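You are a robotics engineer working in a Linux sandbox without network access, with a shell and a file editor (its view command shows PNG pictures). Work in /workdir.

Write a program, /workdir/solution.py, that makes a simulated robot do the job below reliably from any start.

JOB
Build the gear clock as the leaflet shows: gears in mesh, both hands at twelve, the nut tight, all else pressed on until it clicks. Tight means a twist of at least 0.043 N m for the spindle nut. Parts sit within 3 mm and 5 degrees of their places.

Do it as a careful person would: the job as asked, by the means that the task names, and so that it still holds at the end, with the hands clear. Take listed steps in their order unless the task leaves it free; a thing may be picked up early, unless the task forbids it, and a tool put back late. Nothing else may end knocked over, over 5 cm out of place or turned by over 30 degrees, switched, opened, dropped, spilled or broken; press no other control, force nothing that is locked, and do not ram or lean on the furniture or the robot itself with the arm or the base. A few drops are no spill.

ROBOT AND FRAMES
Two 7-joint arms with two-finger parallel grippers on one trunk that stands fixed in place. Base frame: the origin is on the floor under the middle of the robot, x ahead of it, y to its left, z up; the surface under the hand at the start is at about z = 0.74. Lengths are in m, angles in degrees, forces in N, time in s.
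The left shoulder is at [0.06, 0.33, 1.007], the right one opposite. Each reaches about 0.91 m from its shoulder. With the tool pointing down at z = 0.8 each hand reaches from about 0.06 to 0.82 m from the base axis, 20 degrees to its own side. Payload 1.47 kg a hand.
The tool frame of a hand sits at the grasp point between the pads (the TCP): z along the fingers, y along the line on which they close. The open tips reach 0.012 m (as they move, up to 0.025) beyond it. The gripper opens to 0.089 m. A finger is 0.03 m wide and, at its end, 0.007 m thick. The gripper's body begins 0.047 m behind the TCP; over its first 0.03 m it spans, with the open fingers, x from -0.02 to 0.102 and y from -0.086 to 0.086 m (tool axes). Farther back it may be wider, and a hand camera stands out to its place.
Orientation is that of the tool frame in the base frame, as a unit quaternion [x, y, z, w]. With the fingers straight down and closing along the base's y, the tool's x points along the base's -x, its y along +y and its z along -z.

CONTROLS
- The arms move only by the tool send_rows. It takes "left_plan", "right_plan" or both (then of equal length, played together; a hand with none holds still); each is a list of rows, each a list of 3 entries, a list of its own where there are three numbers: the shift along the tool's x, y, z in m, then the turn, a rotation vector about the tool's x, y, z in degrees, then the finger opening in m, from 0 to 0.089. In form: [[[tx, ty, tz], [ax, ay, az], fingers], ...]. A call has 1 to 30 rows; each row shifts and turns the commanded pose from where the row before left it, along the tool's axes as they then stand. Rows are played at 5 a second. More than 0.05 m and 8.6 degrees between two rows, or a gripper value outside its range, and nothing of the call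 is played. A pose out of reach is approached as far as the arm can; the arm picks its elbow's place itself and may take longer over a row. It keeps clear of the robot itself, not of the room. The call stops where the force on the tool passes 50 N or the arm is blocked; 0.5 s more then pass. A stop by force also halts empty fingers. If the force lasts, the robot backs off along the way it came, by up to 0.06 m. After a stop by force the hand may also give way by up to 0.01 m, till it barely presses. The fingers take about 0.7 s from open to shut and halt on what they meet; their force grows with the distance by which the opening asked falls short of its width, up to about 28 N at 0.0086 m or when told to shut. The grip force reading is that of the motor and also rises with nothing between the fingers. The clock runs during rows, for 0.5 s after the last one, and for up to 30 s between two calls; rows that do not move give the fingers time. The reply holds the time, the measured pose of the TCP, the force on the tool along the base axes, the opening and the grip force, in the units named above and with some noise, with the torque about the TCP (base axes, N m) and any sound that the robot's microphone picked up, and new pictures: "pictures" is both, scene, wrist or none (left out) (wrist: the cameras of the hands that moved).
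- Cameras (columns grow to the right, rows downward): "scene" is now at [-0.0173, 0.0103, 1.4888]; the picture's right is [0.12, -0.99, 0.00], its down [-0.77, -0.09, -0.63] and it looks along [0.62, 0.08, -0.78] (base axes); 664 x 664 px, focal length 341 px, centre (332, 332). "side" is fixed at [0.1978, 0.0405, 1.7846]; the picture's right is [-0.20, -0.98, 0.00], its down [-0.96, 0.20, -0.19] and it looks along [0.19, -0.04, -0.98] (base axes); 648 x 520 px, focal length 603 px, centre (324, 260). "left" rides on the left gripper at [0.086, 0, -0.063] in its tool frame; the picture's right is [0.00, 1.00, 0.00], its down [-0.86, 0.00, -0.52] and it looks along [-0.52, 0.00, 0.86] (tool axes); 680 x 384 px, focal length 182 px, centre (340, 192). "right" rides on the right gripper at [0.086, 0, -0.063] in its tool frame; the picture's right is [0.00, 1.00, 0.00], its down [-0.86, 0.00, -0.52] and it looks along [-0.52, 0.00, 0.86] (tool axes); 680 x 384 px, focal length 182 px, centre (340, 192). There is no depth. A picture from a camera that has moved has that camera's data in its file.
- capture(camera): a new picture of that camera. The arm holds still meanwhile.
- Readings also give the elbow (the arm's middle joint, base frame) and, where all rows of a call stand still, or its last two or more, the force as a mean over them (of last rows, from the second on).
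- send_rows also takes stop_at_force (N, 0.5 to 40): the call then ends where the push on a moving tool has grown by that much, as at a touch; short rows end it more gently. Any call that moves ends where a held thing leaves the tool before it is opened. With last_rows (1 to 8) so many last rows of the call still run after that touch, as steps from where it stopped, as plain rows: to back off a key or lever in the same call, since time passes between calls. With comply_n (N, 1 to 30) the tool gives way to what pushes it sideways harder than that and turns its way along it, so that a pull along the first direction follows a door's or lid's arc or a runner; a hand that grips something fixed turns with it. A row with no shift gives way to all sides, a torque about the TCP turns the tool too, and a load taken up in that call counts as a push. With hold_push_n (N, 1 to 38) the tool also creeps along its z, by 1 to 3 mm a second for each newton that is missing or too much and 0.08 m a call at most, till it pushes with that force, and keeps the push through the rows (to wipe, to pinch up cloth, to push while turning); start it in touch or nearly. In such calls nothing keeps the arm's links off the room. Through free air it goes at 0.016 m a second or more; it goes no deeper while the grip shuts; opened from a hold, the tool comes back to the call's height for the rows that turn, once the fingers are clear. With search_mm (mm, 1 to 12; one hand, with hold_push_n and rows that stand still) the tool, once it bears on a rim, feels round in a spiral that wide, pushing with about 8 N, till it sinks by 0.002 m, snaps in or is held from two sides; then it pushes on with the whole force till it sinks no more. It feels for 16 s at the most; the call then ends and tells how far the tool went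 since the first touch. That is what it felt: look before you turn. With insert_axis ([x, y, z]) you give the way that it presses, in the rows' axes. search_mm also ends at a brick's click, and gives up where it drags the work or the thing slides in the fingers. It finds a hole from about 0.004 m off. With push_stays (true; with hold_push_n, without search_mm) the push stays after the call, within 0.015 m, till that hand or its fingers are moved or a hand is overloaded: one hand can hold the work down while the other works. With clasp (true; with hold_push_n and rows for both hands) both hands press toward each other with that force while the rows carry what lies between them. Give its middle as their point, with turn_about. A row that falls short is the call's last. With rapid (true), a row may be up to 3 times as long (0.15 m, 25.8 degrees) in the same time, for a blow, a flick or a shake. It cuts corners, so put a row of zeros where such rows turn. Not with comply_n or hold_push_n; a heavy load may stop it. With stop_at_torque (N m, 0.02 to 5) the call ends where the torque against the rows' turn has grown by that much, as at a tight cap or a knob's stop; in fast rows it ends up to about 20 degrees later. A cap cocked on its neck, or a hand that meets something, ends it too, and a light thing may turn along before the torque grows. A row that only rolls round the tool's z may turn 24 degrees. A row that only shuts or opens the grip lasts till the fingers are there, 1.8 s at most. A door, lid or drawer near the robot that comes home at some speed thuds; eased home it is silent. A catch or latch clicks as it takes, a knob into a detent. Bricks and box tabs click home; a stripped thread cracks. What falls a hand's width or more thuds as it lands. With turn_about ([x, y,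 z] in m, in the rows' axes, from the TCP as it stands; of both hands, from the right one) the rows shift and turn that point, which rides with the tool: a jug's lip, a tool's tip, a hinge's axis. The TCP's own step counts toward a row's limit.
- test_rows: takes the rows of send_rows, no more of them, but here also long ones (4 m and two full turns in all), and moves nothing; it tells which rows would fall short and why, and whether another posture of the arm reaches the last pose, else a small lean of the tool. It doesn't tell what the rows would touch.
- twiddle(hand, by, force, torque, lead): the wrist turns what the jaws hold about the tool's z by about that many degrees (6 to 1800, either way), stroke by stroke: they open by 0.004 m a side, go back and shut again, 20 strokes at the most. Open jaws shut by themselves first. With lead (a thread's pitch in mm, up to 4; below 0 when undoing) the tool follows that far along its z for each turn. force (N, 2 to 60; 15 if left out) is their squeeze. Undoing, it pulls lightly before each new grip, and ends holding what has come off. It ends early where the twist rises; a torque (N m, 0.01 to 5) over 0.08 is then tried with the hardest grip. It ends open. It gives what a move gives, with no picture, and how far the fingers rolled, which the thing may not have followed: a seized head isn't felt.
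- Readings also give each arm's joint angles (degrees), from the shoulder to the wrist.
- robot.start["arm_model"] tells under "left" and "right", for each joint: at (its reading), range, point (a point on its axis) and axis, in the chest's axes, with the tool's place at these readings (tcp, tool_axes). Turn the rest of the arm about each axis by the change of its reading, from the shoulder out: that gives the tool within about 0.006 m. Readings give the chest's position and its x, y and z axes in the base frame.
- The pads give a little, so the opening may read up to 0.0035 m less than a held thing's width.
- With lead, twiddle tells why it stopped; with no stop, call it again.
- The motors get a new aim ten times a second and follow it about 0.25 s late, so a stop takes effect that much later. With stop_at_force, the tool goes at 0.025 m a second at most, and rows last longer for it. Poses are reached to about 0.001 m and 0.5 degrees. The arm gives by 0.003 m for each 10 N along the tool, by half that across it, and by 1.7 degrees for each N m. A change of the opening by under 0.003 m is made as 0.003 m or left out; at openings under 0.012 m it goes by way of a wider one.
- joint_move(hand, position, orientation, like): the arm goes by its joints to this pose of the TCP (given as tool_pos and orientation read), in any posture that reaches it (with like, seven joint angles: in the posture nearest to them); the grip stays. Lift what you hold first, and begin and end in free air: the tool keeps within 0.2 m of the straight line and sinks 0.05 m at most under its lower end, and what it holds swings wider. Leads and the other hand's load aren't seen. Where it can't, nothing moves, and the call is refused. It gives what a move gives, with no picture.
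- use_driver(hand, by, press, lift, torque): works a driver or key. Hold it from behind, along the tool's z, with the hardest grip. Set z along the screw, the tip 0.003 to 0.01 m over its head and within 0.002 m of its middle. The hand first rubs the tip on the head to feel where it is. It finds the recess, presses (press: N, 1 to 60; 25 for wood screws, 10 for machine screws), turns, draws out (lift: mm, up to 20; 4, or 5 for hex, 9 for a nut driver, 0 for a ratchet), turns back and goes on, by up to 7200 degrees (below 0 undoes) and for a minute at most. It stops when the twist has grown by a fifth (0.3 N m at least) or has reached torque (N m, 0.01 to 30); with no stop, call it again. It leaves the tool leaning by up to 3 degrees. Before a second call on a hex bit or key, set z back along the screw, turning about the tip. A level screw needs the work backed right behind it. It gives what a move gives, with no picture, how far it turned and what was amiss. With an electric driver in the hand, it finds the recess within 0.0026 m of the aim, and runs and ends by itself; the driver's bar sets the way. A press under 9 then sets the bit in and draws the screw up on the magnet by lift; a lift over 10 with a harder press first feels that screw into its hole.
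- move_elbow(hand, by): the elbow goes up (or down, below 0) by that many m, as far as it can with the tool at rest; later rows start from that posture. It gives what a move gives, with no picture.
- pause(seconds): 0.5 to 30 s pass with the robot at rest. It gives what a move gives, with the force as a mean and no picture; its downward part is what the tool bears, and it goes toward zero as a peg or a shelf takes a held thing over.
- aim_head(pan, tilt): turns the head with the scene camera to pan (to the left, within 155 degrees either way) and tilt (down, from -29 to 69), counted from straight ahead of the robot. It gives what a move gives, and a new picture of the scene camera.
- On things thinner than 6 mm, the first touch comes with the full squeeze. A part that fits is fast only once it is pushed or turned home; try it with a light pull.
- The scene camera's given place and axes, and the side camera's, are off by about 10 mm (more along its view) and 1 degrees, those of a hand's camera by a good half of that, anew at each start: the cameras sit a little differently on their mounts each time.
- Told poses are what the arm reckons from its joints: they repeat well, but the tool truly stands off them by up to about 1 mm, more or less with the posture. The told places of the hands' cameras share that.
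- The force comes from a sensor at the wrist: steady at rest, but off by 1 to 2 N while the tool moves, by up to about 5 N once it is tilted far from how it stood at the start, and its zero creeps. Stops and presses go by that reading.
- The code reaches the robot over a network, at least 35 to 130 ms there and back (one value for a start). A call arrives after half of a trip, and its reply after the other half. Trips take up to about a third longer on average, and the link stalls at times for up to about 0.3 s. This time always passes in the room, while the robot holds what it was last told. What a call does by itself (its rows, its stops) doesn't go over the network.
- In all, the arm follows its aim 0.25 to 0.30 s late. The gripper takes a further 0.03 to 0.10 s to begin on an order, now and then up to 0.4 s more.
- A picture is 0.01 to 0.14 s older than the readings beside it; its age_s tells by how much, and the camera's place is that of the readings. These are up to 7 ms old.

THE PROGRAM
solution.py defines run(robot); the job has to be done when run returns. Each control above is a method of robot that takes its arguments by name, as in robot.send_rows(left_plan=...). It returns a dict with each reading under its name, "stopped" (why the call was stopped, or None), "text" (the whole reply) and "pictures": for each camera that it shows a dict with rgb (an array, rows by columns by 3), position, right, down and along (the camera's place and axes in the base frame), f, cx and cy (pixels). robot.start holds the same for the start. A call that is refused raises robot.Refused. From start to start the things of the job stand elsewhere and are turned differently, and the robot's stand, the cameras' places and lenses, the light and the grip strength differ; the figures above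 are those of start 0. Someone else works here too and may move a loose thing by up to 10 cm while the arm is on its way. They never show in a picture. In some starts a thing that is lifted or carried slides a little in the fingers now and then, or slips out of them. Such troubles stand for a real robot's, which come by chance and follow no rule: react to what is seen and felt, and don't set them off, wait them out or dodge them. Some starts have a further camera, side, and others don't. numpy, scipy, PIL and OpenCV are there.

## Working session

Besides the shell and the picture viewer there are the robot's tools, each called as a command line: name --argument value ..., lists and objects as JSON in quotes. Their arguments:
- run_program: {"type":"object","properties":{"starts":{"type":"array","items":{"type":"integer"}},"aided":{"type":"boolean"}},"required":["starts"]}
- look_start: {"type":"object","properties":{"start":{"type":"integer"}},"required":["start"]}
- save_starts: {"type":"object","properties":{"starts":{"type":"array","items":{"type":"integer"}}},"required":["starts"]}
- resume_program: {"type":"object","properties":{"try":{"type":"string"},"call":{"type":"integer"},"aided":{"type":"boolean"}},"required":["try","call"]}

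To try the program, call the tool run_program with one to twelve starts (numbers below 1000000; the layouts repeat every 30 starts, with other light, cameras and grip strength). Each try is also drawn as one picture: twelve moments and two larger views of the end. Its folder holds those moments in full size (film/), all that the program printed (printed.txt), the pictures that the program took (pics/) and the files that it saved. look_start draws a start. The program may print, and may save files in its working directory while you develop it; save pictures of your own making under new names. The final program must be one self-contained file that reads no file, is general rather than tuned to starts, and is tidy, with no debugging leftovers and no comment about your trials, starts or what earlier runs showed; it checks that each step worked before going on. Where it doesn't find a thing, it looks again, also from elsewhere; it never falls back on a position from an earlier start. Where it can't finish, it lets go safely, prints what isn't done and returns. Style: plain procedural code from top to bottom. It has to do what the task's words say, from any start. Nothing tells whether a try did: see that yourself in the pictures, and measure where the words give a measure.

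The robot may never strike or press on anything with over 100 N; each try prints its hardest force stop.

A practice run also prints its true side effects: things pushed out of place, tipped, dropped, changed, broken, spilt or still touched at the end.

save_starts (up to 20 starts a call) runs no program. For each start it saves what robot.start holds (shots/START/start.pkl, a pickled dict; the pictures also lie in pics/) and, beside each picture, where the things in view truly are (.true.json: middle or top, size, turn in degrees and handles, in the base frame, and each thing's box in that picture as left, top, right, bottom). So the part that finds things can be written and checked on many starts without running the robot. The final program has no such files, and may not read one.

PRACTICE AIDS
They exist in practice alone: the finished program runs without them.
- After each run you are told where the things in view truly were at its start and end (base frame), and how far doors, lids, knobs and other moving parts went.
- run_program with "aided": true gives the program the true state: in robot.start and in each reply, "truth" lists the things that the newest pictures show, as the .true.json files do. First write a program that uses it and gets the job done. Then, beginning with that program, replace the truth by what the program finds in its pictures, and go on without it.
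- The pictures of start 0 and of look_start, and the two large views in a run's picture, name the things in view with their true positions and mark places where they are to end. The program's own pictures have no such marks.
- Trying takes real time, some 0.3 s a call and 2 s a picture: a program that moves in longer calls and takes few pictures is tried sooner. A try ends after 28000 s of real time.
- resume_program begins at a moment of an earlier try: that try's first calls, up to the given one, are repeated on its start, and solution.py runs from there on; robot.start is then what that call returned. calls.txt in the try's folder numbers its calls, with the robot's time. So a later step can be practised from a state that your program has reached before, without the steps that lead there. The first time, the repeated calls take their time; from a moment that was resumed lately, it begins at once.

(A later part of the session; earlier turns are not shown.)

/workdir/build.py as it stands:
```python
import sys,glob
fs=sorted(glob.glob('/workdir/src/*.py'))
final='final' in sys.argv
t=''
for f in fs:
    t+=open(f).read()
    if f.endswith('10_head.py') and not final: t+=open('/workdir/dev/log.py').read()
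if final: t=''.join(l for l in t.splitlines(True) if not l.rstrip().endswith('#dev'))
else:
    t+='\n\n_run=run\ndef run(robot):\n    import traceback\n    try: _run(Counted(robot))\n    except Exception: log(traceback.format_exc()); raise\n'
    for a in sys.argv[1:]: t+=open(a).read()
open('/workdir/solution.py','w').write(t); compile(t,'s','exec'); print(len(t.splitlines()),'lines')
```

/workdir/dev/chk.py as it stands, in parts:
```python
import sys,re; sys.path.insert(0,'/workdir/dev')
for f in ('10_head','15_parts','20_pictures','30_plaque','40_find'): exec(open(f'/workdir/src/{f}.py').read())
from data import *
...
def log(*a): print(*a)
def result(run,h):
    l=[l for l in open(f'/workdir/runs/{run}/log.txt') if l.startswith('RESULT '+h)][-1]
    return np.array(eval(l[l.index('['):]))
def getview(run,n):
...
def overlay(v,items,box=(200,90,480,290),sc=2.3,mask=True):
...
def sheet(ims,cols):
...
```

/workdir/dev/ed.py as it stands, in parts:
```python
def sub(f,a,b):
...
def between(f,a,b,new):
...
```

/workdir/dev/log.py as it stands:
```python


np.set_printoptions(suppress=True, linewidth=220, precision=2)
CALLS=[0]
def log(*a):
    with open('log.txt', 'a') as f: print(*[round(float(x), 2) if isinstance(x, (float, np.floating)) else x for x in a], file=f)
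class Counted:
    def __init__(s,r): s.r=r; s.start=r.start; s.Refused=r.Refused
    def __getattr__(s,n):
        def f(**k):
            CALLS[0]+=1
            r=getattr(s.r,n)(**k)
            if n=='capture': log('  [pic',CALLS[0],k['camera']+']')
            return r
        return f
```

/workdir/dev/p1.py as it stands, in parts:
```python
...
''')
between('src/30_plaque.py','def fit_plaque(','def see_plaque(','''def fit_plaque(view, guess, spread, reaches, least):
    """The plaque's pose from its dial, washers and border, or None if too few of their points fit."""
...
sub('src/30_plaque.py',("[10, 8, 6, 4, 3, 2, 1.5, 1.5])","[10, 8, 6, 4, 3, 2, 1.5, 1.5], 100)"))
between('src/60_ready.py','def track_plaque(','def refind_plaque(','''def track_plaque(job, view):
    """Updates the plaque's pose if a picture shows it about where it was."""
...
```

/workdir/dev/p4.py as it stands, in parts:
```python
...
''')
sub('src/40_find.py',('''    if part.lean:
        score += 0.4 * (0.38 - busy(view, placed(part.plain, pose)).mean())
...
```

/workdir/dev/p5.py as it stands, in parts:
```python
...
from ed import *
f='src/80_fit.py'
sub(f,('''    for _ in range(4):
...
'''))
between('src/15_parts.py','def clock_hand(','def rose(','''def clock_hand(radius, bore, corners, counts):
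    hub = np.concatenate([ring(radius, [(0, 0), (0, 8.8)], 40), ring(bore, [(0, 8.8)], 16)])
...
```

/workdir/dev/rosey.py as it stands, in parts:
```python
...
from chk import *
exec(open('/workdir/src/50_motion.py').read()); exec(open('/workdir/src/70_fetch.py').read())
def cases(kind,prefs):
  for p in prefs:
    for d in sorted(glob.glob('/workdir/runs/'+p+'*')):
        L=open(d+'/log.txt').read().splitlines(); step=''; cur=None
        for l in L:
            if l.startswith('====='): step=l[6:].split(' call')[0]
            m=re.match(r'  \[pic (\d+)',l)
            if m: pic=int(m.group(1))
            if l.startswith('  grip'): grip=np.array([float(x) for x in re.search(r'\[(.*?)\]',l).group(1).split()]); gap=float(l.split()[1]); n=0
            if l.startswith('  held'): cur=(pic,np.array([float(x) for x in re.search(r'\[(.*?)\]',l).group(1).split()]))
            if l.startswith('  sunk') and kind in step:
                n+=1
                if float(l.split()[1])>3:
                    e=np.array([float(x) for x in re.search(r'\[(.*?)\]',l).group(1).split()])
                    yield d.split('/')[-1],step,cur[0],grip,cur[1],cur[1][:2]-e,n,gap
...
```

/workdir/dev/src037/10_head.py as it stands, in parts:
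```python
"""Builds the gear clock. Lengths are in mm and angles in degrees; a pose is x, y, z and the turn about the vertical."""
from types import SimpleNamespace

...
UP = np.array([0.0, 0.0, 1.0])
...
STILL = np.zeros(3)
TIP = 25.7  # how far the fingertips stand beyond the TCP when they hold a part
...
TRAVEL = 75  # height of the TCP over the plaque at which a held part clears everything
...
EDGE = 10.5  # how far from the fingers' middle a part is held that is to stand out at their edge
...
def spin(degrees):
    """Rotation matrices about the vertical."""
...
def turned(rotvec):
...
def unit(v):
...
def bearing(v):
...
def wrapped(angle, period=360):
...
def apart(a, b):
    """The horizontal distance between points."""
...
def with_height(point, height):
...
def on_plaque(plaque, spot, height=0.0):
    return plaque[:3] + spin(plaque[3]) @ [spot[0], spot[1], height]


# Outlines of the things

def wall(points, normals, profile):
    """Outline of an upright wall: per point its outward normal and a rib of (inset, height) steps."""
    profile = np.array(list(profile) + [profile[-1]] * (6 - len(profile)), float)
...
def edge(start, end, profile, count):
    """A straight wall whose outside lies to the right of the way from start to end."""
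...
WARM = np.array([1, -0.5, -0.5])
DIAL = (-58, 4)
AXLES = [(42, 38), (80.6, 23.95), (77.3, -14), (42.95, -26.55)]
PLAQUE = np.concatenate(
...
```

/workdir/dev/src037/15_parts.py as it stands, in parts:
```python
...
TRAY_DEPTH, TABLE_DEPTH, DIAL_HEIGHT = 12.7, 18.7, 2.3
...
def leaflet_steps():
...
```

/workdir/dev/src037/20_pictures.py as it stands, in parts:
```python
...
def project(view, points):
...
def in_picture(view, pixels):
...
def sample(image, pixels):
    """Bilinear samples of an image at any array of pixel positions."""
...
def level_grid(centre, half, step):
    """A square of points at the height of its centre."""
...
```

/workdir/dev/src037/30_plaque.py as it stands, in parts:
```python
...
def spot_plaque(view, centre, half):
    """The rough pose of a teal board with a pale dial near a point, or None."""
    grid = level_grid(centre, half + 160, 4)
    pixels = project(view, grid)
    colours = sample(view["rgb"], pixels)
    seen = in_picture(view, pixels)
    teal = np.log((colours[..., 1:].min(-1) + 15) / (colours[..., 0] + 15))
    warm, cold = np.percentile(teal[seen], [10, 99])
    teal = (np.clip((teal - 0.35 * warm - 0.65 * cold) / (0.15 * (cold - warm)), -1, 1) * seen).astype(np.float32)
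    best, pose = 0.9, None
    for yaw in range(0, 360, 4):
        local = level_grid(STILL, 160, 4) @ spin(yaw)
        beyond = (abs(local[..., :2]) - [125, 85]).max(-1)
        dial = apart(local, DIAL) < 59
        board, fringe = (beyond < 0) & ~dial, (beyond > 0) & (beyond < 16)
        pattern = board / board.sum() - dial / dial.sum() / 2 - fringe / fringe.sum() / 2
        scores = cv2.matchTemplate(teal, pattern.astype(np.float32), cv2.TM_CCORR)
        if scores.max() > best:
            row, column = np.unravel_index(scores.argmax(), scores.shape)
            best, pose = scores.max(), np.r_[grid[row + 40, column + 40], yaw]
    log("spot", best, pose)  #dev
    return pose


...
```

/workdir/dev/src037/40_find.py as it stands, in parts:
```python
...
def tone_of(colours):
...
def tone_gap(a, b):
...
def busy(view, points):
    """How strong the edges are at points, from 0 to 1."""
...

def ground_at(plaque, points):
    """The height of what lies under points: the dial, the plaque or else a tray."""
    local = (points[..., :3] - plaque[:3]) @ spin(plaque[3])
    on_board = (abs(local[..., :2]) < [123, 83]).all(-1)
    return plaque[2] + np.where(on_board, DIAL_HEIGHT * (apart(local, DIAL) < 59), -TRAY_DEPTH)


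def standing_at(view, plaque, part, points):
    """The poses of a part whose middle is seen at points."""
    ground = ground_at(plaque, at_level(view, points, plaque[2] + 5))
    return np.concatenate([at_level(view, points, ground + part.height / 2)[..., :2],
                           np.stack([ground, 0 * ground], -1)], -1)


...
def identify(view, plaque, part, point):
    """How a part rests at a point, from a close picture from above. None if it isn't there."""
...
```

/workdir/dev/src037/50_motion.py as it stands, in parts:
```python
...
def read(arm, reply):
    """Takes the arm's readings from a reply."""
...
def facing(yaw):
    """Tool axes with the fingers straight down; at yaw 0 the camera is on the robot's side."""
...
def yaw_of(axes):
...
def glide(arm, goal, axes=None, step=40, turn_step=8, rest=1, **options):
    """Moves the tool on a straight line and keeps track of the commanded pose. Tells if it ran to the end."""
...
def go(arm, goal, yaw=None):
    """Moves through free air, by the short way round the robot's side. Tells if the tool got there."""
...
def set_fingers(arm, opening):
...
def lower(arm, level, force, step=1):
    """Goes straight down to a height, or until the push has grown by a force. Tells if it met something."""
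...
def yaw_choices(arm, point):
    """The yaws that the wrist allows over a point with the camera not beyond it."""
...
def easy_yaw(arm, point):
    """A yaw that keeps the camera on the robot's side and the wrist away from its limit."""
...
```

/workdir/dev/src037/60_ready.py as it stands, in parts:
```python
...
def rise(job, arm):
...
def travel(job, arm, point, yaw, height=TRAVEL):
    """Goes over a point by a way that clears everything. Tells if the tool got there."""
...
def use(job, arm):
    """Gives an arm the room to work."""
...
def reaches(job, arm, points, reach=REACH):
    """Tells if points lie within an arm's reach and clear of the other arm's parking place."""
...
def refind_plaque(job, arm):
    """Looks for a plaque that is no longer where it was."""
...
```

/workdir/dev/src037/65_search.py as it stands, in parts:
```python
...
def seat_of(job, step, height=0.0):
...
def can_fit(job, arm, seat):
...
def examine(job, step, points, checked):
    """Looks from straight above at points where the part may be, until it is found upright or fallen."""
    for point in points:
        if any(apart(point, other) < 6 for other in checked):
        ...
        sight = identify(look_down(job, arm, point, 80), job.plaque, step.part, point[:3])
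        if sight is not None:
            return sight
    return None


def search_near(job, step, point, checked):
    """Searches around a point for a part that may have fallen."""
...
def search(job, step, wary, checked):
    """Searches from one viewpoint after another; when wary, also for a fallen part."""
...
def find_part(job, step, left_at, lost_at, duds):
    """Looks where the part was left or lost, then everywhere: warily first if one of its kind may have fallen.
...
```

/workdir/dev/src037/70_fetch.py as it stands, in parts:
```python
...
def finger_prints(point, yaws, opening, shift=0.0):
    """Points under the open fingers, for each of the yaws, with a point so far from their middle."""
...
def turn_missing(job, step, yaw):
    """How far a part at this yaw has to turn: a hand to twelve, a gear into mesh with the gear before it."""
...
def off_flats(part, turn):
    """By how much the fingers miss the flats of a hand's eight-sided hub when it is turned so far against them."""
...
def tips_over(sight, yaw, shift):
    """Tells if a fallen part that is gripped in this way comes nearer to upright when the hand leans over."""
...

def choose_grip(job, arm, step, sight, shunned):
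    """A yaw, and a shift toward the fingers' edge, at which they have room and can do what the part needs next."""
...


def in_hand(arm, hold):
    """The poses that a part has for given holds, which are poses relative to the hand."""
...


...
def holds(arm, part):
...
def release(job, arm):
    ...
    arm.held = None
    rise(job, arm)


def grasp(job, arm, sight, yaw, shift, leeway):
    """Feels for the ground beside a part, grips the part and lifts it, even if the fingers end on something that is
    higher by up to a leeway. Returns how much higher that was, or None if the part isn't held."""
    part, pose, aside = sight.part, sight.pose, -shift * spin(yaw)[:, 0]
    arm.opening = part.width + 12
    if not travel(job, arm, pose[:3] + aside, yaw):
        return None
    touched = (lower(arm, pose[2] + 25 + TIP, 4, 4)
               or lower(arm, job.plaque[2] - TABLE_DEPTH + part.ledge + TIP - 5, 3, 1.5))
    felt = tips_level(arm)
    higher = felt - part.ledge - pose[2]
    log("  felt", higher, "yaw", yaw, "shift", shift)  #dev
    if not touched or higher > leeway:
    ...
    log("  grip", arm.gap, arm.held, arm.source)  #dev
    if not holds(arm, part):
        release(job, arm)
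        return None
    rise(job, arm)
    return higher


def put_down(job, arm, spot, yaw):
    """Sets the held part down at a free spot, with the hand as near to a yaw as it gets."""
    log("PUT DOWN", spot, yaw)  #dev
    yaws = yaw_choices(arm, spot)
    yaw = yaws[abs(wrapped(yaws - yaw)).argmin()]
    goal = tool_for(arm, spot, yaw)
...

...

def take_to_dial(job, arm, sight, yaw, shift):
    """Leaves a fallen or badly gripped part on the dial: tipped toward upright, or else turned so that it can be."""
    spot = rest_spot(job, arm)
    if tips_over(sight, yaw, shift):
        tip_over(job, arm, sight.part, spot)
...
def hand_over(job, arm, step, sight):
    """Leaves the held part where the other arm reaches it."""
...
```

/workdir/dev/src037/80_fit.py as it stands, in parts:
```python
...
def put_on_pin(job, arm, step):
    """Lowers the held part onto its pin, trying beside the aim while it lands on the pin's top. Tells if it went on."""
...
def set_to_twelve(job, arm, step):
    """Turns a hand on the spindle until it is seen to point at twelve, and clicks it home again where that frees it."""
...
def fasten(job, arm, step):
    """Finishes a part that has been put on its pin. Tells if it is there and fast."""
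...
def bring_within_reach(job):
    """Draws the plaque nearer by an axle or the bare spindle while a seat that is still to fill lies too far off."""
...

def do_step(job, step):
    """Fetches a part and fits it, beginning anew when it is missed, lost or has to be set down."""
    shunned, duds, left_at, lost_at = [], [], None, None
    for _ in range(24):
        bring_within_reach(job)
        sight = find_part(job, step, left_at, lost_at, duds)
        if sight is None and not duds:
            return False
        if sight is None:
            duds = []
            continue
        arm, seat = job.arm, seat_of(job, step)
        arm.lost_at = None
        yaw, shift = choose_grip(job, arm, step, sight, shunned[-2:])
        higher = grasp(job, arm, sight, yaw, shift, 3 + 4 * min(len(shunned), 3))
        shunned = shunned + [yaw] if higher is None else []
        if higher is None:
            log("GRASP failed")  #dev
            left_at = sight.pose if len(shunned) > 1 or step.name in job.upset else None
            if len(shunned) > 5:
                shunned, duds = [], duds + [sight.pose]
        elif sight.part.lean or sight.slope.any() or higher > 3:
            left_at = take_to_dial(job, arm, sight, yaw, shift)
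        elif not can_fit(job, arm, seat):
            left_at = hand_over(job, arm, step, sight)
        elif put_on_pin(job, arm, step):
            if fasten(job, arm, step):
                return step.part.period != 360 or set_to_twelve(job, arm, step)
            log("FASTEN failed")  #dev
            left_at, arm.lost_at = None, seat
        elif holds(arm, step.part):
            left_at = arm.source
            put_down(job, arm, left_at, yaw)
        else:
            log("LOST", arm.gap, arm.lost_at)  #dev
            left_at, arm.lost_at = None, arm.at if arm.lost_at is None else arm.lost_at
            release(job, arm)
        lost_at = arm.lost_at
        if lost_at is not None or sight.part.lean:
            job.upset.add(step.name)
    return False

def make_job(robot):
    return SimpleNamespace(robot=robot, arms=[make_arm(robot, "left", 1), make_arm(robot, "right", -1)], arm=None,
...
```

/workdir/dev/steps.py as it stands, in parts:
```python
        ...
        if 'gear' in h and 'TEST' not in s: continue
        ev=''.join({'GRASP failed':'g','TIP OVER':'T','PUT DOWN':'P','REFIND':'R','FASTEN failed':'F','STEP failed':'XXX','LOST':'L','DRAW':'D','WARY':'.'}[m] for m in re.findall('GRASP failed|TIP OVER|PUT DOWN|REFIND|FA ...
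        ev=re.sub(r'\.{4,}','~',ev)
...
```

```bash
cd /workdir; cat > dev/e7.py <<'E'
import sys; sys.path.insert(0,'/workdir/dev')
from ed import *
S='/workdir/src/'
sub(S+'15_parts.py' if 'DIAL = (-58, 4)' in open(S+'15_parts.py').read() else S+'10_head.py','DIAL = (-58, 4)\n','BOARD = np.array([125, 85])\nDIAL = (-58, 4)\n')
sub(S+'30_plaque.py','- [125, 85]).max(-1)','- BOARD).max(-1)')
sub(S+'10_head.py','''    return plaque[:3] + spin(plaque[3]) @ [spot[0], spot[1], height]
''','''    return plaque[:3] + spin(plaque[3]) @ [spot[0], spot[1], height]


def spot_of(plaque, points):
    """Where points lie on the plaque, along its length and across it."""
    return ((points[..., :3] - plaque[:3]) @ spin(plaque[3]))[..., :2]
''')
between(S+'40_find.py','def ground_at(','def standing_at(','''def past_edge(plaque, points):
    return (abs(spot_of(plaque, points)) - BOARD).max(-1)


def ground_at(plaque, points):
    """The height of what lies under points: the dial, the plaque or else a tray."""
    on_dial = apart(spot_of(plaque, points), DIAL) < 59
    return plaque[2] + np.where(past_edge(plaque, points) < 0, DIAL_HEIGHT * on_dial, -TRAY_DEPTH)


''')
sub(S+'65_search.py','''        if sight is not None:
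            return sight
    return None


def search_near(''','''        if sight is not None and all(apart(sight.pose, seat_of(job, other)) > (other.part.width + step.part.width) / 2 - 4
                                     for other in job.steps if other.done):
            return sight
    return None


def search_near(''')
between(S+'70_fetch.py','def choose_grip(','def in_hand(','''def obstacles(job, sight):
    """Points around a part that would stop or catch the fingers, and how sure that is for each."""
    grid = level_grid(sight.pose + [0, 0, 3, 0], 44, 2).reshape(-1, 3)
    ground = ground_at(job.plaque, grid)
    known = ground > sight.pose[2] + 5
    for step in job.steps:
        known |= apart(grid, seat_of(job, step)) < (step.part.width / 2 if step.done else 3)
    beside = apart(grid, sight.pose) > apart(sight.part.outline[:, 1:], STILL).max() + 2.5
    seen = beside & (np.maximum(ground, sight.pose[2]) < job.plaque[2] - 7)
    return grid, np.maximum(known, seen * np.clip(4 * busy(sight.view, grid) - 1.2, 0, 1))


def crowding(job, sight, yaws, shift):
    """For each yaw, how much stands where the fingers come down on a part or close."""
    points, sure = obstacles(job, sight)
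    local = (points - sight.pose[:3]) @ spin(yaws) + [shift, 0, 0]
    depth = ([15, sight.part.width / 2 + 15] - abs(local[..., :2])).min(-1)
    return np.sqrt(np.clip(depth / 4 + 0.5, 0, 1) @ sure)


def grip_costs(job, arm, step, sight, yaws, shift):
    """How ill each yaw suits the room around a part and what the part needs next."""
    part, pose = sight.part, sight.pose
    cost = busy(sight.view, finger_prints(pose + [0, 0, 3, 0], yaws, part.width + 12, shift)).mean(1)
    cost += 0.4 * crowding(job, sight, yaws, shift) + 0.002 * abs(yaws - easy_yaw(arm, pose))
    if sight.slope.any():
        return cost - 4 * np.sign(shift) * spin(yaws)[:, :2, 0] @ sight.slope
    if part.lean:
        cost += 0.01 * abs(wrapped(yaws - pose[3], 90)) * bool(part.period)
        return cost + 0.05 * bool(shift) - 0.4 * tips_over(sight, yaws, shift)
    if part.period == 360:
        later = yaws + turn_missing(job, step, pose[3])
        cost += 0.02 * abs(later[:, None] - yaw_choices(arm, seat_of(job, step))[4:-4]).min(1)
        cost += 0.1 * abs(off_flats(part, pose[3] - yaws))
    return cost + 0.6 * bool(shift)


def choose_grip(job, step, sight, failed):
    """An arm, a yaw and a shift toward the fingers' edge to grip a part with, unlike the grips that have failed."""
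    grips = []
    for arm in job.arms:
        if arm is not job.arm and not (failed and reaches(job, arm, sight.pose)):
            continue
        yaws = yaw_choices(arm, sight.pose)
        for shift in (0, EDGE, -EDGE) if failed or sight.part.lean or sight.slope.any() else (0,):
            cost = grip_costs(job, arm, step, sight, yaws, shift) + 0.2 * (arm is not job.arm)
            for old_yaw, old_shift in failed[-3:]:
                moved = apart(shift * spin(yaws)[..., 0], old_shift * spin(old_yaw)[:, 0])
                cost += np.exp(-(wrapped(yaws - old_yaw, 180) / 25) ** 2 - (moved / 12) ** 2)
            grips.append((cost.min(), arm, yaws[cost.argmin()], shift))
    log("  grips", [(round(g[0], 2), g[1].name[0], round(g[2]), g[3]) for g in sorted(grips, key=lambda g: g[0])[:3]], "crowding", crowding(job, sight, np.array([min(grips, key=lambda g: g[0])[2]]), min(grips, key=lambda g: g[0])[3]))  #dev
    return min(grips, key=lambda grip: grip[0])[1:]


''')
sub(S+'70_fetch.py','''    higher by up to a leeway. Returns how much higher that was, or None if the part isn't held."""''','''    higher by up to a leeway. Returns how much higher that was."""''')
sub(S+'70_fetch.py','''    if not travel(job, arm, pose[:3] + aside, yaw):
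        return None
''','''    if not travel(job, arm, pose[:3] + aside, yaw):
        return np.inf
    zero = arm.force[2]
''')
sub(S+'70_fetch.py','''        rise(job, arm)
        return None
    ground''','''        rise(job, arm)
        return higher
    ground''')
sub(S+'70_fetch.py','''    if not holds(arm, part):
        release(job, arm)
        return None
    rise(job, arm)
    return higher
''','''    if holds(arm, part):
        glide(arm, arm.aim + 6 * UP, step=3, rest=3)
        log("  lift pull", zero - arm.force[2])  #dev
    if not holds(arm, part) or zero - arm.force[2] > 2.2:
        release(job, arm)
    rise(job, arm)
    return higher


def push_plaque(job, arm, pose):
    """Pushes the plaque by its edge away from a part that lies against it."""
    spot = spot_of(job.plaque, pose)
    outward = np.sign(spot) * (abs(spot) - BOARD == past_edge(job.plaque, pose))
    rim = np.where(outward, outward * BOARD, spot - 40 * np.sign(spot))
    start, end = (on_plaque(job.plaque, rim + way * outward, TIP - 6) for way in (19, -14))
    yaws = yaw_choices(arm, start)
    arm.opening = 0
    log("PUSH plaque", spot, start, end)  #dev
    if travel(job, arm, start, yaws[abs(wrapped(yaws - bearing(end - start) + 90, 180)).argmin()]):
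        if not lower(arm, start[2], 3, 2):
            glide(arm, end, step=4, stop_at_force=15)
            log("  pushed", arm.at - end, arm.force)  #dev
            glide(arm, start)
    refind_plaque(job, arm)
''')
between(S+'80_fit.py','def do_step(','def make_job(','''def do_step(job, step):
    """Fetches a part and fits it, beginning anew when it is missed, lost or has to be set down."""
    failed, duds, left_at, lost_at, pushes = [], [], None, None, 0
    for _ in range(30):
        bring_within_reach(job)
        sight = find_part(job, step, left_at, lost_at, duds)
        if sight is None and not duds:
            return False
        if sight is None:
            duds = []
            continue
        arm, yaw, shift = choose_grip(job, step, sight, failed)
        use(job, arm).lost_at = None
        higher = grasp(job, arm, sight, yaw, shift, 3 + 4 * min(len(failed) + bool(sight.part.lean), 3))
        if arm.held is None:
            log("GRASP failed")  #dev
            failed.append((yaw, shift))
            left_at = sight.pose if len(failed) > 1 or step.name in job.upset else None
            if len(failed) > 5 or higher < 3 and arm.gap < 10:
                failed, duds = [], duds + [sight.pose]
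            elif pushes < 2 and step.name in job.upset and -3 < past_edge(job.plaque, sight.pose) < step.part.radius + 14:
                push_plaque(job, arm, sight.pose)
                failed, pushes = [], pushes + 1
            continue
        if sight.part.lean or sight.slope.any() or shift or higher > 3:
            left_at = take_to_dial(job, arm, sight, yaw, shift)
        elif not can_fit(job, arm, seat_of(job, step)):
            left_at = hand_over(job, arm, step, sight)
        elif put_on_pin(job, arm, step):
            if fasten(job, arm, step):
                return step.part.period != 360 or set_to_twelve(job, arm, step)
            log("FASTEN failed")  #dev
            left_at, arm.lost_at = None, seat_of(job, step)
        elif holds(arm, step.part):
            left_at = arm.source
            put_down(job, arm, left_at, yaw)
        else:
            log("LOST", arm.gap, arm.lost_at)  #dev
            left_at, arm.lost_at = None, arm.at if arm.lost_at is None else arm.lost_at
            release(job, arm)
        failed, lost_at = [], arm.lost_at
        if lost_at is not None or sight.part.lean:
            job.upset.add(step.name)
    return False


''')
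E
python3 dev/e7.py && python3 build.py && cat > dev/x_torto.py <<'E'
def body(job):
    rng=np.random.default_rng(int(job.plaque[0]*10)+SEED); carry=globals()['carry_over_pin']; dropped=set()
    def clumsy(job,arm,step):
        key=id(step)
        if key in dropped or not WHICH(step): return carry(job,arm,step)
        dropped.add(key); goal=with_height(arm.aim+(seat_of(job,step)-arm.aim)*rng.uniform(.1,1),job.plaque[2]+TRAVEL)
        way=unit(goal-arm.aim); yaw=yaw_of(arm.aim_axes); go(arm,goal-20*way,easy_yaw(arm,goal)); yaw=yaw_of(arm.aim_axes)
        glide(arm,arm.aim,facing(yaw)@turned([0,rng.uniform(-TILT,TILT),0]))
        plan=[[(arm.aim_axes.T@way*.018).tolist(),[0,0,0],0 if i<1 else step.part.width/1000+.02] for i in range(4)]
        read(arm,arm.robot.send_rows(**{arm.name+'_plan':plan})); arm.aim,arm.aim_axes=arm.at,arm.axes
        log('TEST DROP',step.name,arm.at); arm.lost_at=arm.at; go(arm,arm.aim,yaw); set_fingers(arm,0)
        return False
    globals()['carry_over_pin']=clumsy
    bad=set()
    for s in job.steps:
        if s.name in bad: continue
        log("=====", s.name, "call", CALLS[0]); s.done=do_step(job,s)
        if not s.done:
            log("STEP failed"); bad.add(s.name)
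            if len(bad)>1 or s.part.fit=='mesh' or s.part.period==360 or not refind_plaque(job,job.arm): break
SEED=1; TILT=15
WHICH=lambda step: bool(step.part.fallen)
_build=build
def _b(job):
    global build
    build=_build; body(job)
build=_b
E
sed -i "s/'DRAW':'D',/'DRAW':'D','PUSH':'U',/; s/|DRAW|WARY/|DRAW|PUSH|WARY/" dev/steps.py
cat > dev/t60.py <<'E'
# offline look at the grip choice
from chk import *
for f in ('50_motion','60_ready','65_search','70_fetch','80_fit'): exec(open(f'/workdir/src/{f}.py').read())
ims=[]
for spec in sys.argv[1:]:
    run,n,idx=spec.split(':'); v=getview(run,int(n)); t=open(f'/workdir/runs/{run}/log.txt').read(); i=t.index(f'[pic {n} ')
    pl=[l for l in t[:i].splitlines() if l.startswith('  plaque') and float(l.split()[-1])>25][-1]; plaque=np.array([float(x) for x in re.search(r'\[(.*?)\]',pl).group(1).split()])
    pose=np.array([float(x) for x in re.search(r'identify \[(.*?)\]',t[i:]).group(1).split()])
    arms=[SimpleNamespace(name=nm,side=s,shoulder=np.array([60,330*s]),park=np.array([350,plaque[1]+470*s,0])) for nm,s in (('left',1),('right',-1))]
    job=SimpleNamespace(plaque=plaque,steps=leaflet_steps(),arms=arms,arm=arms[t[i:i+20].count('right')]); idx=int(idx)
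    for s in job.steps[:idx]: s.done=True
    step=job.steps[idx]; sight=identify(v,plaque,step.part,pose[:3])
    for failed in ([],[(500,99)]):
        arm,yaw,shift=choose_grip(job,step,sight,failed)
    g,s=obstacles(job,sight); c=project(v,sight.pose[:3]); box=(int(c[0])-70,int(c[1])-70,int(c[0])+70,int(c[1])+70)
    box=(box[0],max(box[1],0),box[2],max(box[1],0)+140); sc=2.6
    im=overlay(v,[],box,sc,False); px=lambda p:tuple(((project(v,p)-box[:2]+.5)*sc).astype(int).tolist())
    for p,w in zip(g,s):
        if w>.05: cv2.circle(im,px(p),1,(255,int(255*(1-w)),0),-1)
    for side in (-1,1):
        q=[sight.pose[:3]+spin(yaw)@[x-shift,side*(sight.part.width/2+6+y),3] for x,y in ((-15,0),(15,0),(15,8),(-15,8))]
        cv2.polylines(im,[np.array([px(p) for p in q])],True,(0,0,255),1)
    ims.append(im)
sheet(ims,5)
E
cd dev; python3 t60.py 036_start27:501:7 036_start28:178:4 036_start29:615:9 036_start20:311:6 036_start27:1052:9 036_start22:560:9 036_start22:1768:14 036_start22:2098:15 036_start28:2755:17 036_start22:717:10 | grep grips
```

```text
1703 lines
  grips [(np.float64(4.41), 'l', 89, -10.5), (np.float64(4.9), 'l', 91, 0), (np.float64(5.67), 'l', 4, 10.5)] crowding [9.73]
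  grips [(np.float64(4.23), 'r', -90, 10.5), (np.float64(4.41), 'l', 89, -10.5), (np.float64(4.9), 'l', 91, 0)] crowding [9.75]
  grips [(np.float32(4.75), 'l', 73, 0)] crowding [10.88]
  grips [(np.float32(3.09), 'l', 113, -10.5), (np.float32(3.21), 'r', -63, 10.5), (np.float32(4.75), 'l', 73, 0)] crowding [5.23]
  grips [(np.float32(4.44), 'r', -58, 0)] crowding [10.18]
  grips [(np.float32(3.92), 'r', -100, -10.5), (np.float32(4.12), 'l', 79, 10.5), (np.float32(4.44), 'r', -58, 0)] crowding [7.11]
  grips [(np.float64(1.24), 'l', 89, -10.5), (np.float64(1.75), 'l', -9, 0), (np.float64(2.32), 'l', -26, 10.5)] crowding [1.29]
  grips [(np.float64(1.24), 'l', 89, -10.5), (np.float64(1.42), 'r', -91, 10.5), (np.float64(1.75), 'l', -9, 0)] crowding [1.29]
  grips [(np.float64(1.19), 'r', -39, 10.5), (np.float64(2.18), 'r', -107, 0), (np.float64(3.45), 'r', -32, -10.5)] crowding [1.56]
  grips [(np.float64(1.19), 'r', -39, 10.5), (np.float64(2.05), 'l', -25, 10.5), (np.float64(2.15), 'l', 120, -10.5)] crowding [1.56]
  grips [(np.float64(2.87), 'r', -72, 10.5), (np.float64(2.95), 'r', -1, -10.5), (np.float64(3.06), 'r', -80, 0)] crowding [7.13]
  grips [(np.float64(2.78), 'l', 13, -10.5), (np.float64(2.87), 'r', -72, 10.5), (np.float64(2.95), 'r', -1, -10.5)] crowding [5.57]
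  grips [(np.float64(0.94), 'l', -16, -10.5), (np.float64(1.33), 'l', 117, 10.5), (np.float64(2.51), 'l', -26, 0)] crowding [1.36]
  grips [(np.float64(0.94), 'l', -16, -10.5), (np.float64(1.11), 'r', -16, -10.5), (np.float64(1.33), 'l', 117, 10.5)] crowding [1.36]
  grips [(np.float64(2.81), 'r', 0, 10.5), (np.float64(3.16), 'r', -96, 0), (np.float64(3.45), 'r', -79, -10.5)] crowding [7.17]
  grips [(np.float64(2.62), 'l', 29, 10.5), (np.float64(2.81), 'r', 0, 10.5), (np.float64(3.16), 'r', -96, 0)] crowding [6.34]
  grips [(np.float32(3.31), 'r', -73, 0)] crowding [7.15]
  grips [(np.float32(3.31), 'r', -73, 0), (np.float32(3.58), 'l', 106, 0), (np.float32(4.25), 'r', -38, -10.5)] crowding [7.15]
  grips [(np.float64(1.19), 'l', 22, -10.5), (np.float64(2.18), 'l', 74, 0), (np.float64(3.43), 'l', -28, 10.5)] crowding [2.22]
  grips [(np.float64(1.19), 'l', 22, -10.5), (np.float64(1.64), 'r', -71, 10.5), (np.float64(2.18), 'l', 74, 0)] crowding [2.22]
```

View /workdir/dev/a.png

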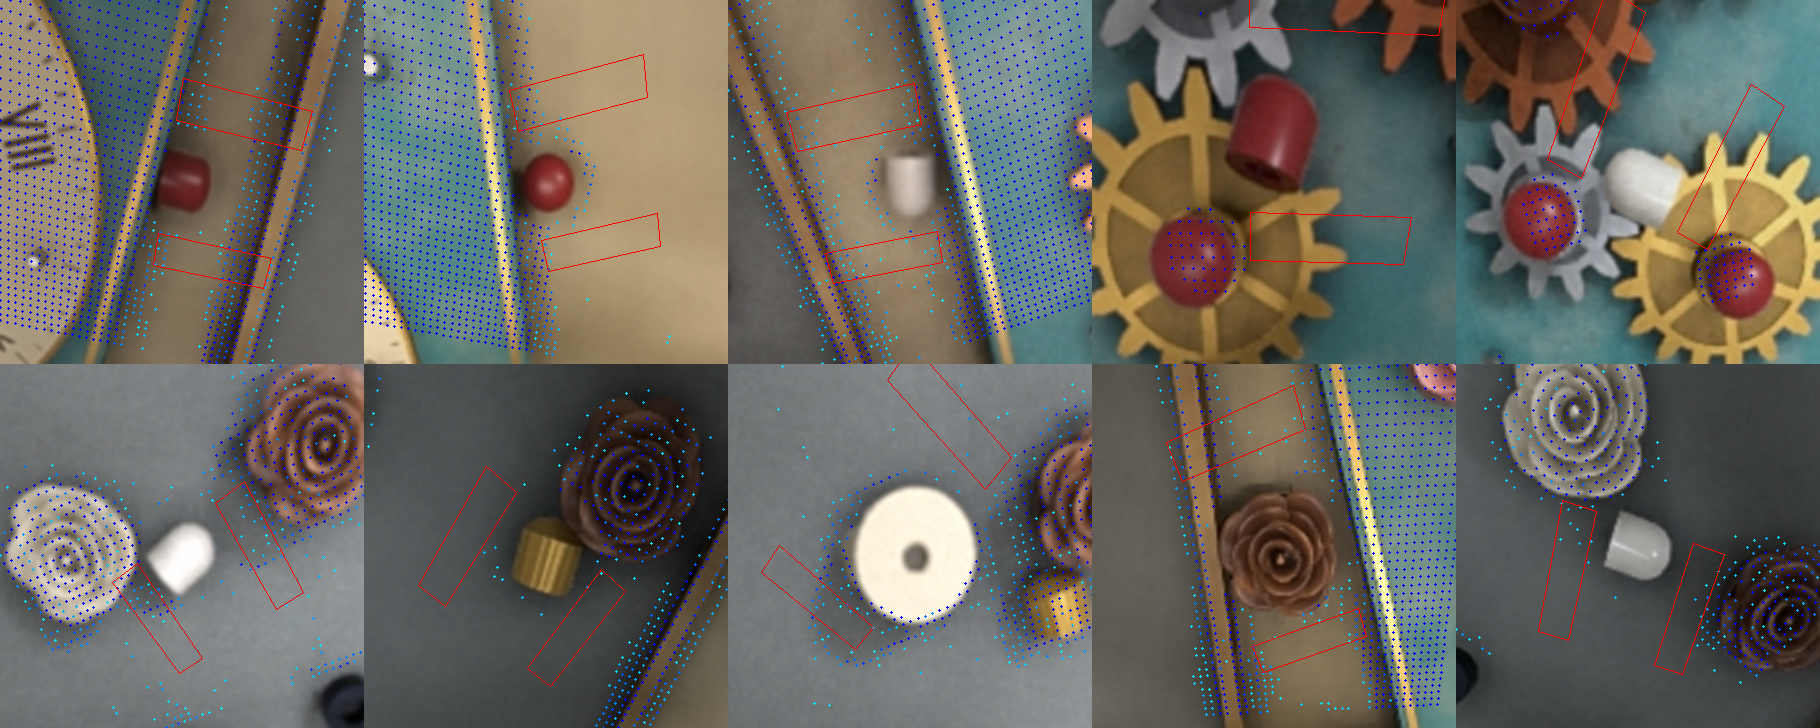

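```bash
cd /workdir; cat > dev/e8.py <<'E'
import sys; sys.path.insert(0,'/workdir/dev')
from ed import *
S='/workdir/src/'
between(S+'70_fetch.py','def obstacles(','def in_hand(','''def obstacles(job, sight):
    """Points around a part that would stop or catch the fingers, and how sure that is for each."""
    view, pose = sight.view, sight.pose
    grid = level_grid(pose + [0, 0, 3, 0], 44, 2).reshape(-1, 3)
    ground = ground_at(job.plaque, grid)
    sure = 1.0 * (ground > pose[2] + 5)
    for step in job.steps:
        sure[apart(grid, seat_of(job, step)) < (step.part.width / 2 if step.done else 3)] = 1
    beyond = apart(grid, pose) - apart(sight.part.outline[:, 1:], STILL).max()
    pixels = project(view, grid)
    low = (beyond > 2) & (np.maximum(ground, pose[2]) < job.plaque[2] - 7) & in_picture(view, pixels)
    if (low & (beyond < 9)).any():
        tones = tone_of(sample(cv2.blur(view["rgb"], (3, 3)), pixels))
        unlike = tone_gap(tones, np.median(tones[low & (beyond < 9)], 0))
        sure[low] = np.clip(np.maximum(10 * unlike - 1.5, 6 * busy(view, grid) - 3.6), 0, 1)[low]
    return grid, sure


def crowding(job, sight, yaws, shift, opening):
    """For each yaw, how much stands where the fingers come down on a part or close."""
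    points, sure = obstacles(job, sight)
    local = (points - sight.pose[:3]) @ spin(yaws) + [shift, 0, 0]
    depth = ([15, opening / 2 + 9] - abs(local[..., :2])).min(-1)
    return np.sqrt(np.clip(depth / 5 + 0.5, 0, 1) @ sure)


def grip_costs(job, arm, step, sight, yaws, shift, opening):
    """How ill each yaw suits the room around a part and what the part needs next."""
    part, pose = sight.part, sight.pose
    cost = busy(sight.view, finger_prints(pose + [0, 0, 3, 0], yaws, opening, shift)).mean(1)
    cost += 0.4 * crowding(job, sight, yaws, shift, opening) + 0.002 * abs(yaws - easy_yaw(arm, pose))
    if sight.slope.any():
        return cost - 4 * np.sign(shift) * spin(yaws)[:, :2, 0] @ sight.slope
    if part.lean:
        cost += 0.01 * abs(wrapped(yaws - pose[3], 90)) * bool(part.period)
        return cost + 0.05 * bool(shift) - 0.4 * tips_over(sight, yaws, shift)
    if part.period == 360:
        later = yaws + turn_missing(job, step, pose[3])
        cost += 0.02 * abs(later[:, None] - yaw_choices(arm, seat_of(job, step))[4:-4]).min(1)
        cost += 0.1 * abs(off_flats(part, pose[3] - yaws))
    return cost + 0.6 * bool(shift)


def choose_grip(job, step, sight, failed):
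    """The best grip on a part that is unlike the failed ones. Its shift moves the part toward the fingers' edge."""
    awkward = failed or sight.part.lean or sight.slope.any() or step.name in job.upset
    arms = [arm for arm in job.arms if arm is job.arm or failed and reaches(job, arm, sight.pose)]
    grips = []
    for arm, shift, slack in product(arms, (0, EDGE, -EDGE), (12, 7)) if awkward else [(job.arm, 0, 12)]:
        yaws, opening = yaw_choices(arm, sight.pose), sight.part.width + slack
        cost = grip_costs(job, arm, step, sight, yaws, shift, opening) + 0.2 * (arm is not job.arm) - 0.03 * slack
        for old in failed[-3:]:
            moved = apart(shift * spin(yaws)[..., 0], old.shift * spin(old.yaw)[:, 0]) + abs(opening - old.opening)
            cost += np.exp(-(wrapped(yaws - old.yaw, 180) / 25) ** 2 - (moved / 12) ** 2)
        grips.append(SimpleNamespace(cost=cost.min(), arm=arm, yaw=yaws[cost.argmin()], shift=shift, opening=opening))
    g = min(grips, key=lambda grip: grip.cost); log("  choice", g.cost, g.arm.name, g.yaw, g.shift, g.opening, "crowding", crowding(job, sight, np.array([g.yaw]), g.shift, g.opening))  #dev
    return min(grips, key=lambda grip: grip.cost)


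''')
sub(S+'10_head.py','from types import','from itertools import product\nfrom types import')
sub(S+'70_fetch.py','def grasp(job, arm, sight, yaw, shift, leeway):','def grasp(job, arm, sight, grip, leeway):')
sub(S+'70_fetch.py','''    part, pose, aside = sight.part, sight.pose, -shift * spin(yaw)[:, 0]
    arm.opening = part.width + 12
    if not travel(job, arm, pose[:3] + aside, yaw):''','''    part, pose, aside = sight.part, sight.pose, -grip.shift * spin(grip.yaw)[:, 0]
    arm.opening = grip.opening
    if not travel(job, arm, pose[:3] + aside, grip.yaw):''')
sub(S+'70_fetch.py','"yaw", yaw, "shift", shift)','"yaw", grip.yaw, "shift", grip.shift)')
sub(S+'70_fetch.py','def take_to_dial(job, arm, sight, yaw, shift):','def take_to_dial(job, arm, sight, grip):')
sub(S+'70_fetch.py','if tips_over(sight, yaw, shift):','if tips_over(sight, grip.yaw, grip.shift):')
sub(S+'70_fetch.py','''        put_down(job, arm, spot, yaw)
    return spot


def hand_over''','''        put_down(job, arm, spot, grip.yaw)
    return spot


def hand_over''')
F=S+'80_fit.py'
sub(F,'''        arm, yaw, shift = choose_grip(job, step, sight, failed)
        use(job, arm).lost_at = None
        higher = grasp(job, arm, sight, yaw, shift, ''','''        grip = choose_grip(job, step, sight, failed)
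        arm = use(job, grip.arm)
        arm.lost_at = None
        higher = grasp(job, arm, sight, grip, ''')
sub(F,'failed.append((yaw, shift))','failed.append(grip)')
sub(F,'or shift or higher > 3:\n            left_at = take_to_dial(job, arm, sight, yaw, shift)','or grip.shift or higher > 3:\n            left_at = take_to_dial(job, arm, sight, grip)')
sub(F,'put_down(job, arm, left_at, yaw)','put_down(job, arm, left_at, grip.yaw)')
E
python3 dev/e8.py; python3 build.py; cd dev; python3 - <<'E'
from ed import *
sub('t60.py','''    for failed in ([],[(500,99)]):
        arm,yaw,shift=choose_grip(job,step,sight,failed)
''','''    job.upset={step.name}
    for failed in ([],[SimpleNamespace(yaw=0,shift=99,opening=0)]):
        g=choose_grip(job,step,sight,failed); yaw,shift,op=g.yaw,g.shift,g.opening
''')
sub('t60.py','sight.part.width/2+6+y','op/2+y')
E
python3 t60.py 036_start27:501:7 036_start28:178:4 036_start29:615:9 036_start20:311:6 036_start27:1052:9 036_start22:560:9 036_start22:1768:14 036_start22:2098:15 036_start28:2755:17 036_start22:717:10 | grep choice
```

```text
1710 lines
  choice 2.50057710647583 left 74.39256046077111 -10.5 24.9 crowding [5.31]
  choice 2.338852586746216 right -90.82947521773575 10.5 24.9 crowding [5.88]
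  choice 0.7401861 left 109.46472611550266 -10.5 24.9 crowding [0.25]
  choice 0.7401861 left 109.46472611550266 -10.5 24.9 crowding [0.25]
  choice 2.078174 right -78.70154279942763 -10.5 18.7 crowding [3.22]
  choice 2.078174 right -78.70154279942763 -10.5 18.7 crowding [3.22]
  choice 0.9477940940856934 left 87.00229824090277 -10.5 24.9 crowding [1.41]
  choice 0.9477940940856934 left 87.00229824090277 -10.5 24.9 crowding [1.41]
  choice 0.7336275362968445 right -38.017594192118125 10.5 18.7 crowding [0.94]
  choice 0.7336275362968445 right -38.017594192118125 10.5 18.7 crowding [0.94]
  choice 1.3880019092559817 right -72.12530373312232 10.5 23.7 crowding [4.34]
  choice 0.7323540949821472 left 31.022094107356757 -10.5 18.7 crowding [0.51]
  choice 0.03490011334419252 left -15.80579703721552 -10.5 25.7 crowding [0.]
  choice 0.03490011334419252 left -15.80579703721552 -10.5 25.7 crowding [0.]
  choice 0.4289469861984253 right -8.711754794116334 10.5 36 crowding [1.85]
  choice 0.4289469861984253 right -8.711754794116334 10.5 36 crowding [1.85]
  choice 1.9485066 right -70.03219846592242 0 36 crowding [4.31]
  choice 1.9485066 right -70.03219846592242 0 36 crowding [4.31]
  choice 0.12475854992866517 left 27.150638650171175 -10.5 18.7 crowding [0.]
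  choice 0.12475854992866517 left 27.150638650171175 -10.5 18.7 crowding [0.]
```

View /workdir/dev/a.png

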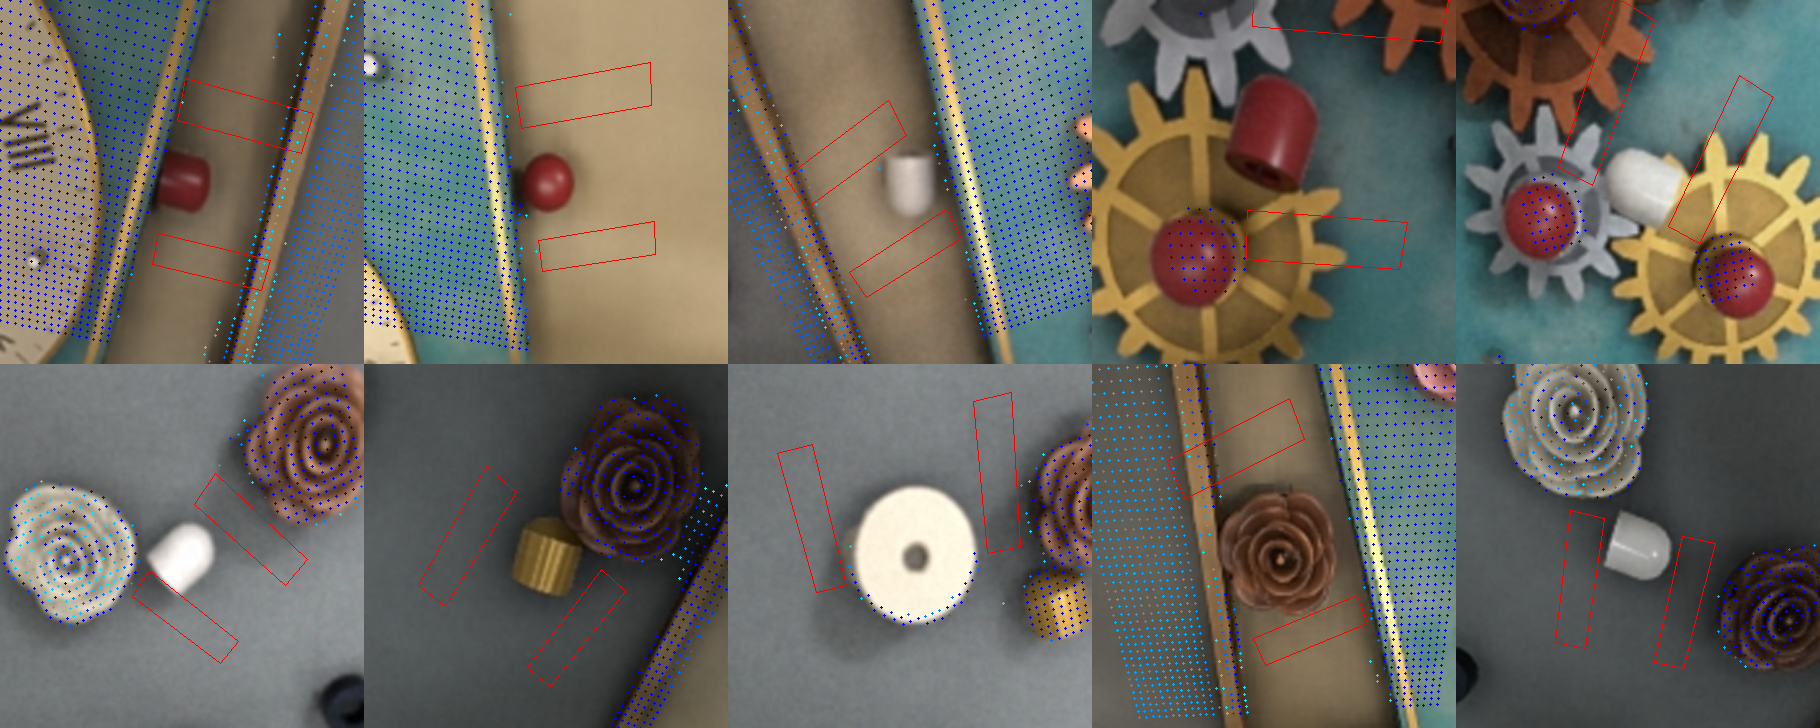

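```bash
cd /workdir; python3 build.py dev/x_torto.py
```

```text
1737 lines
```

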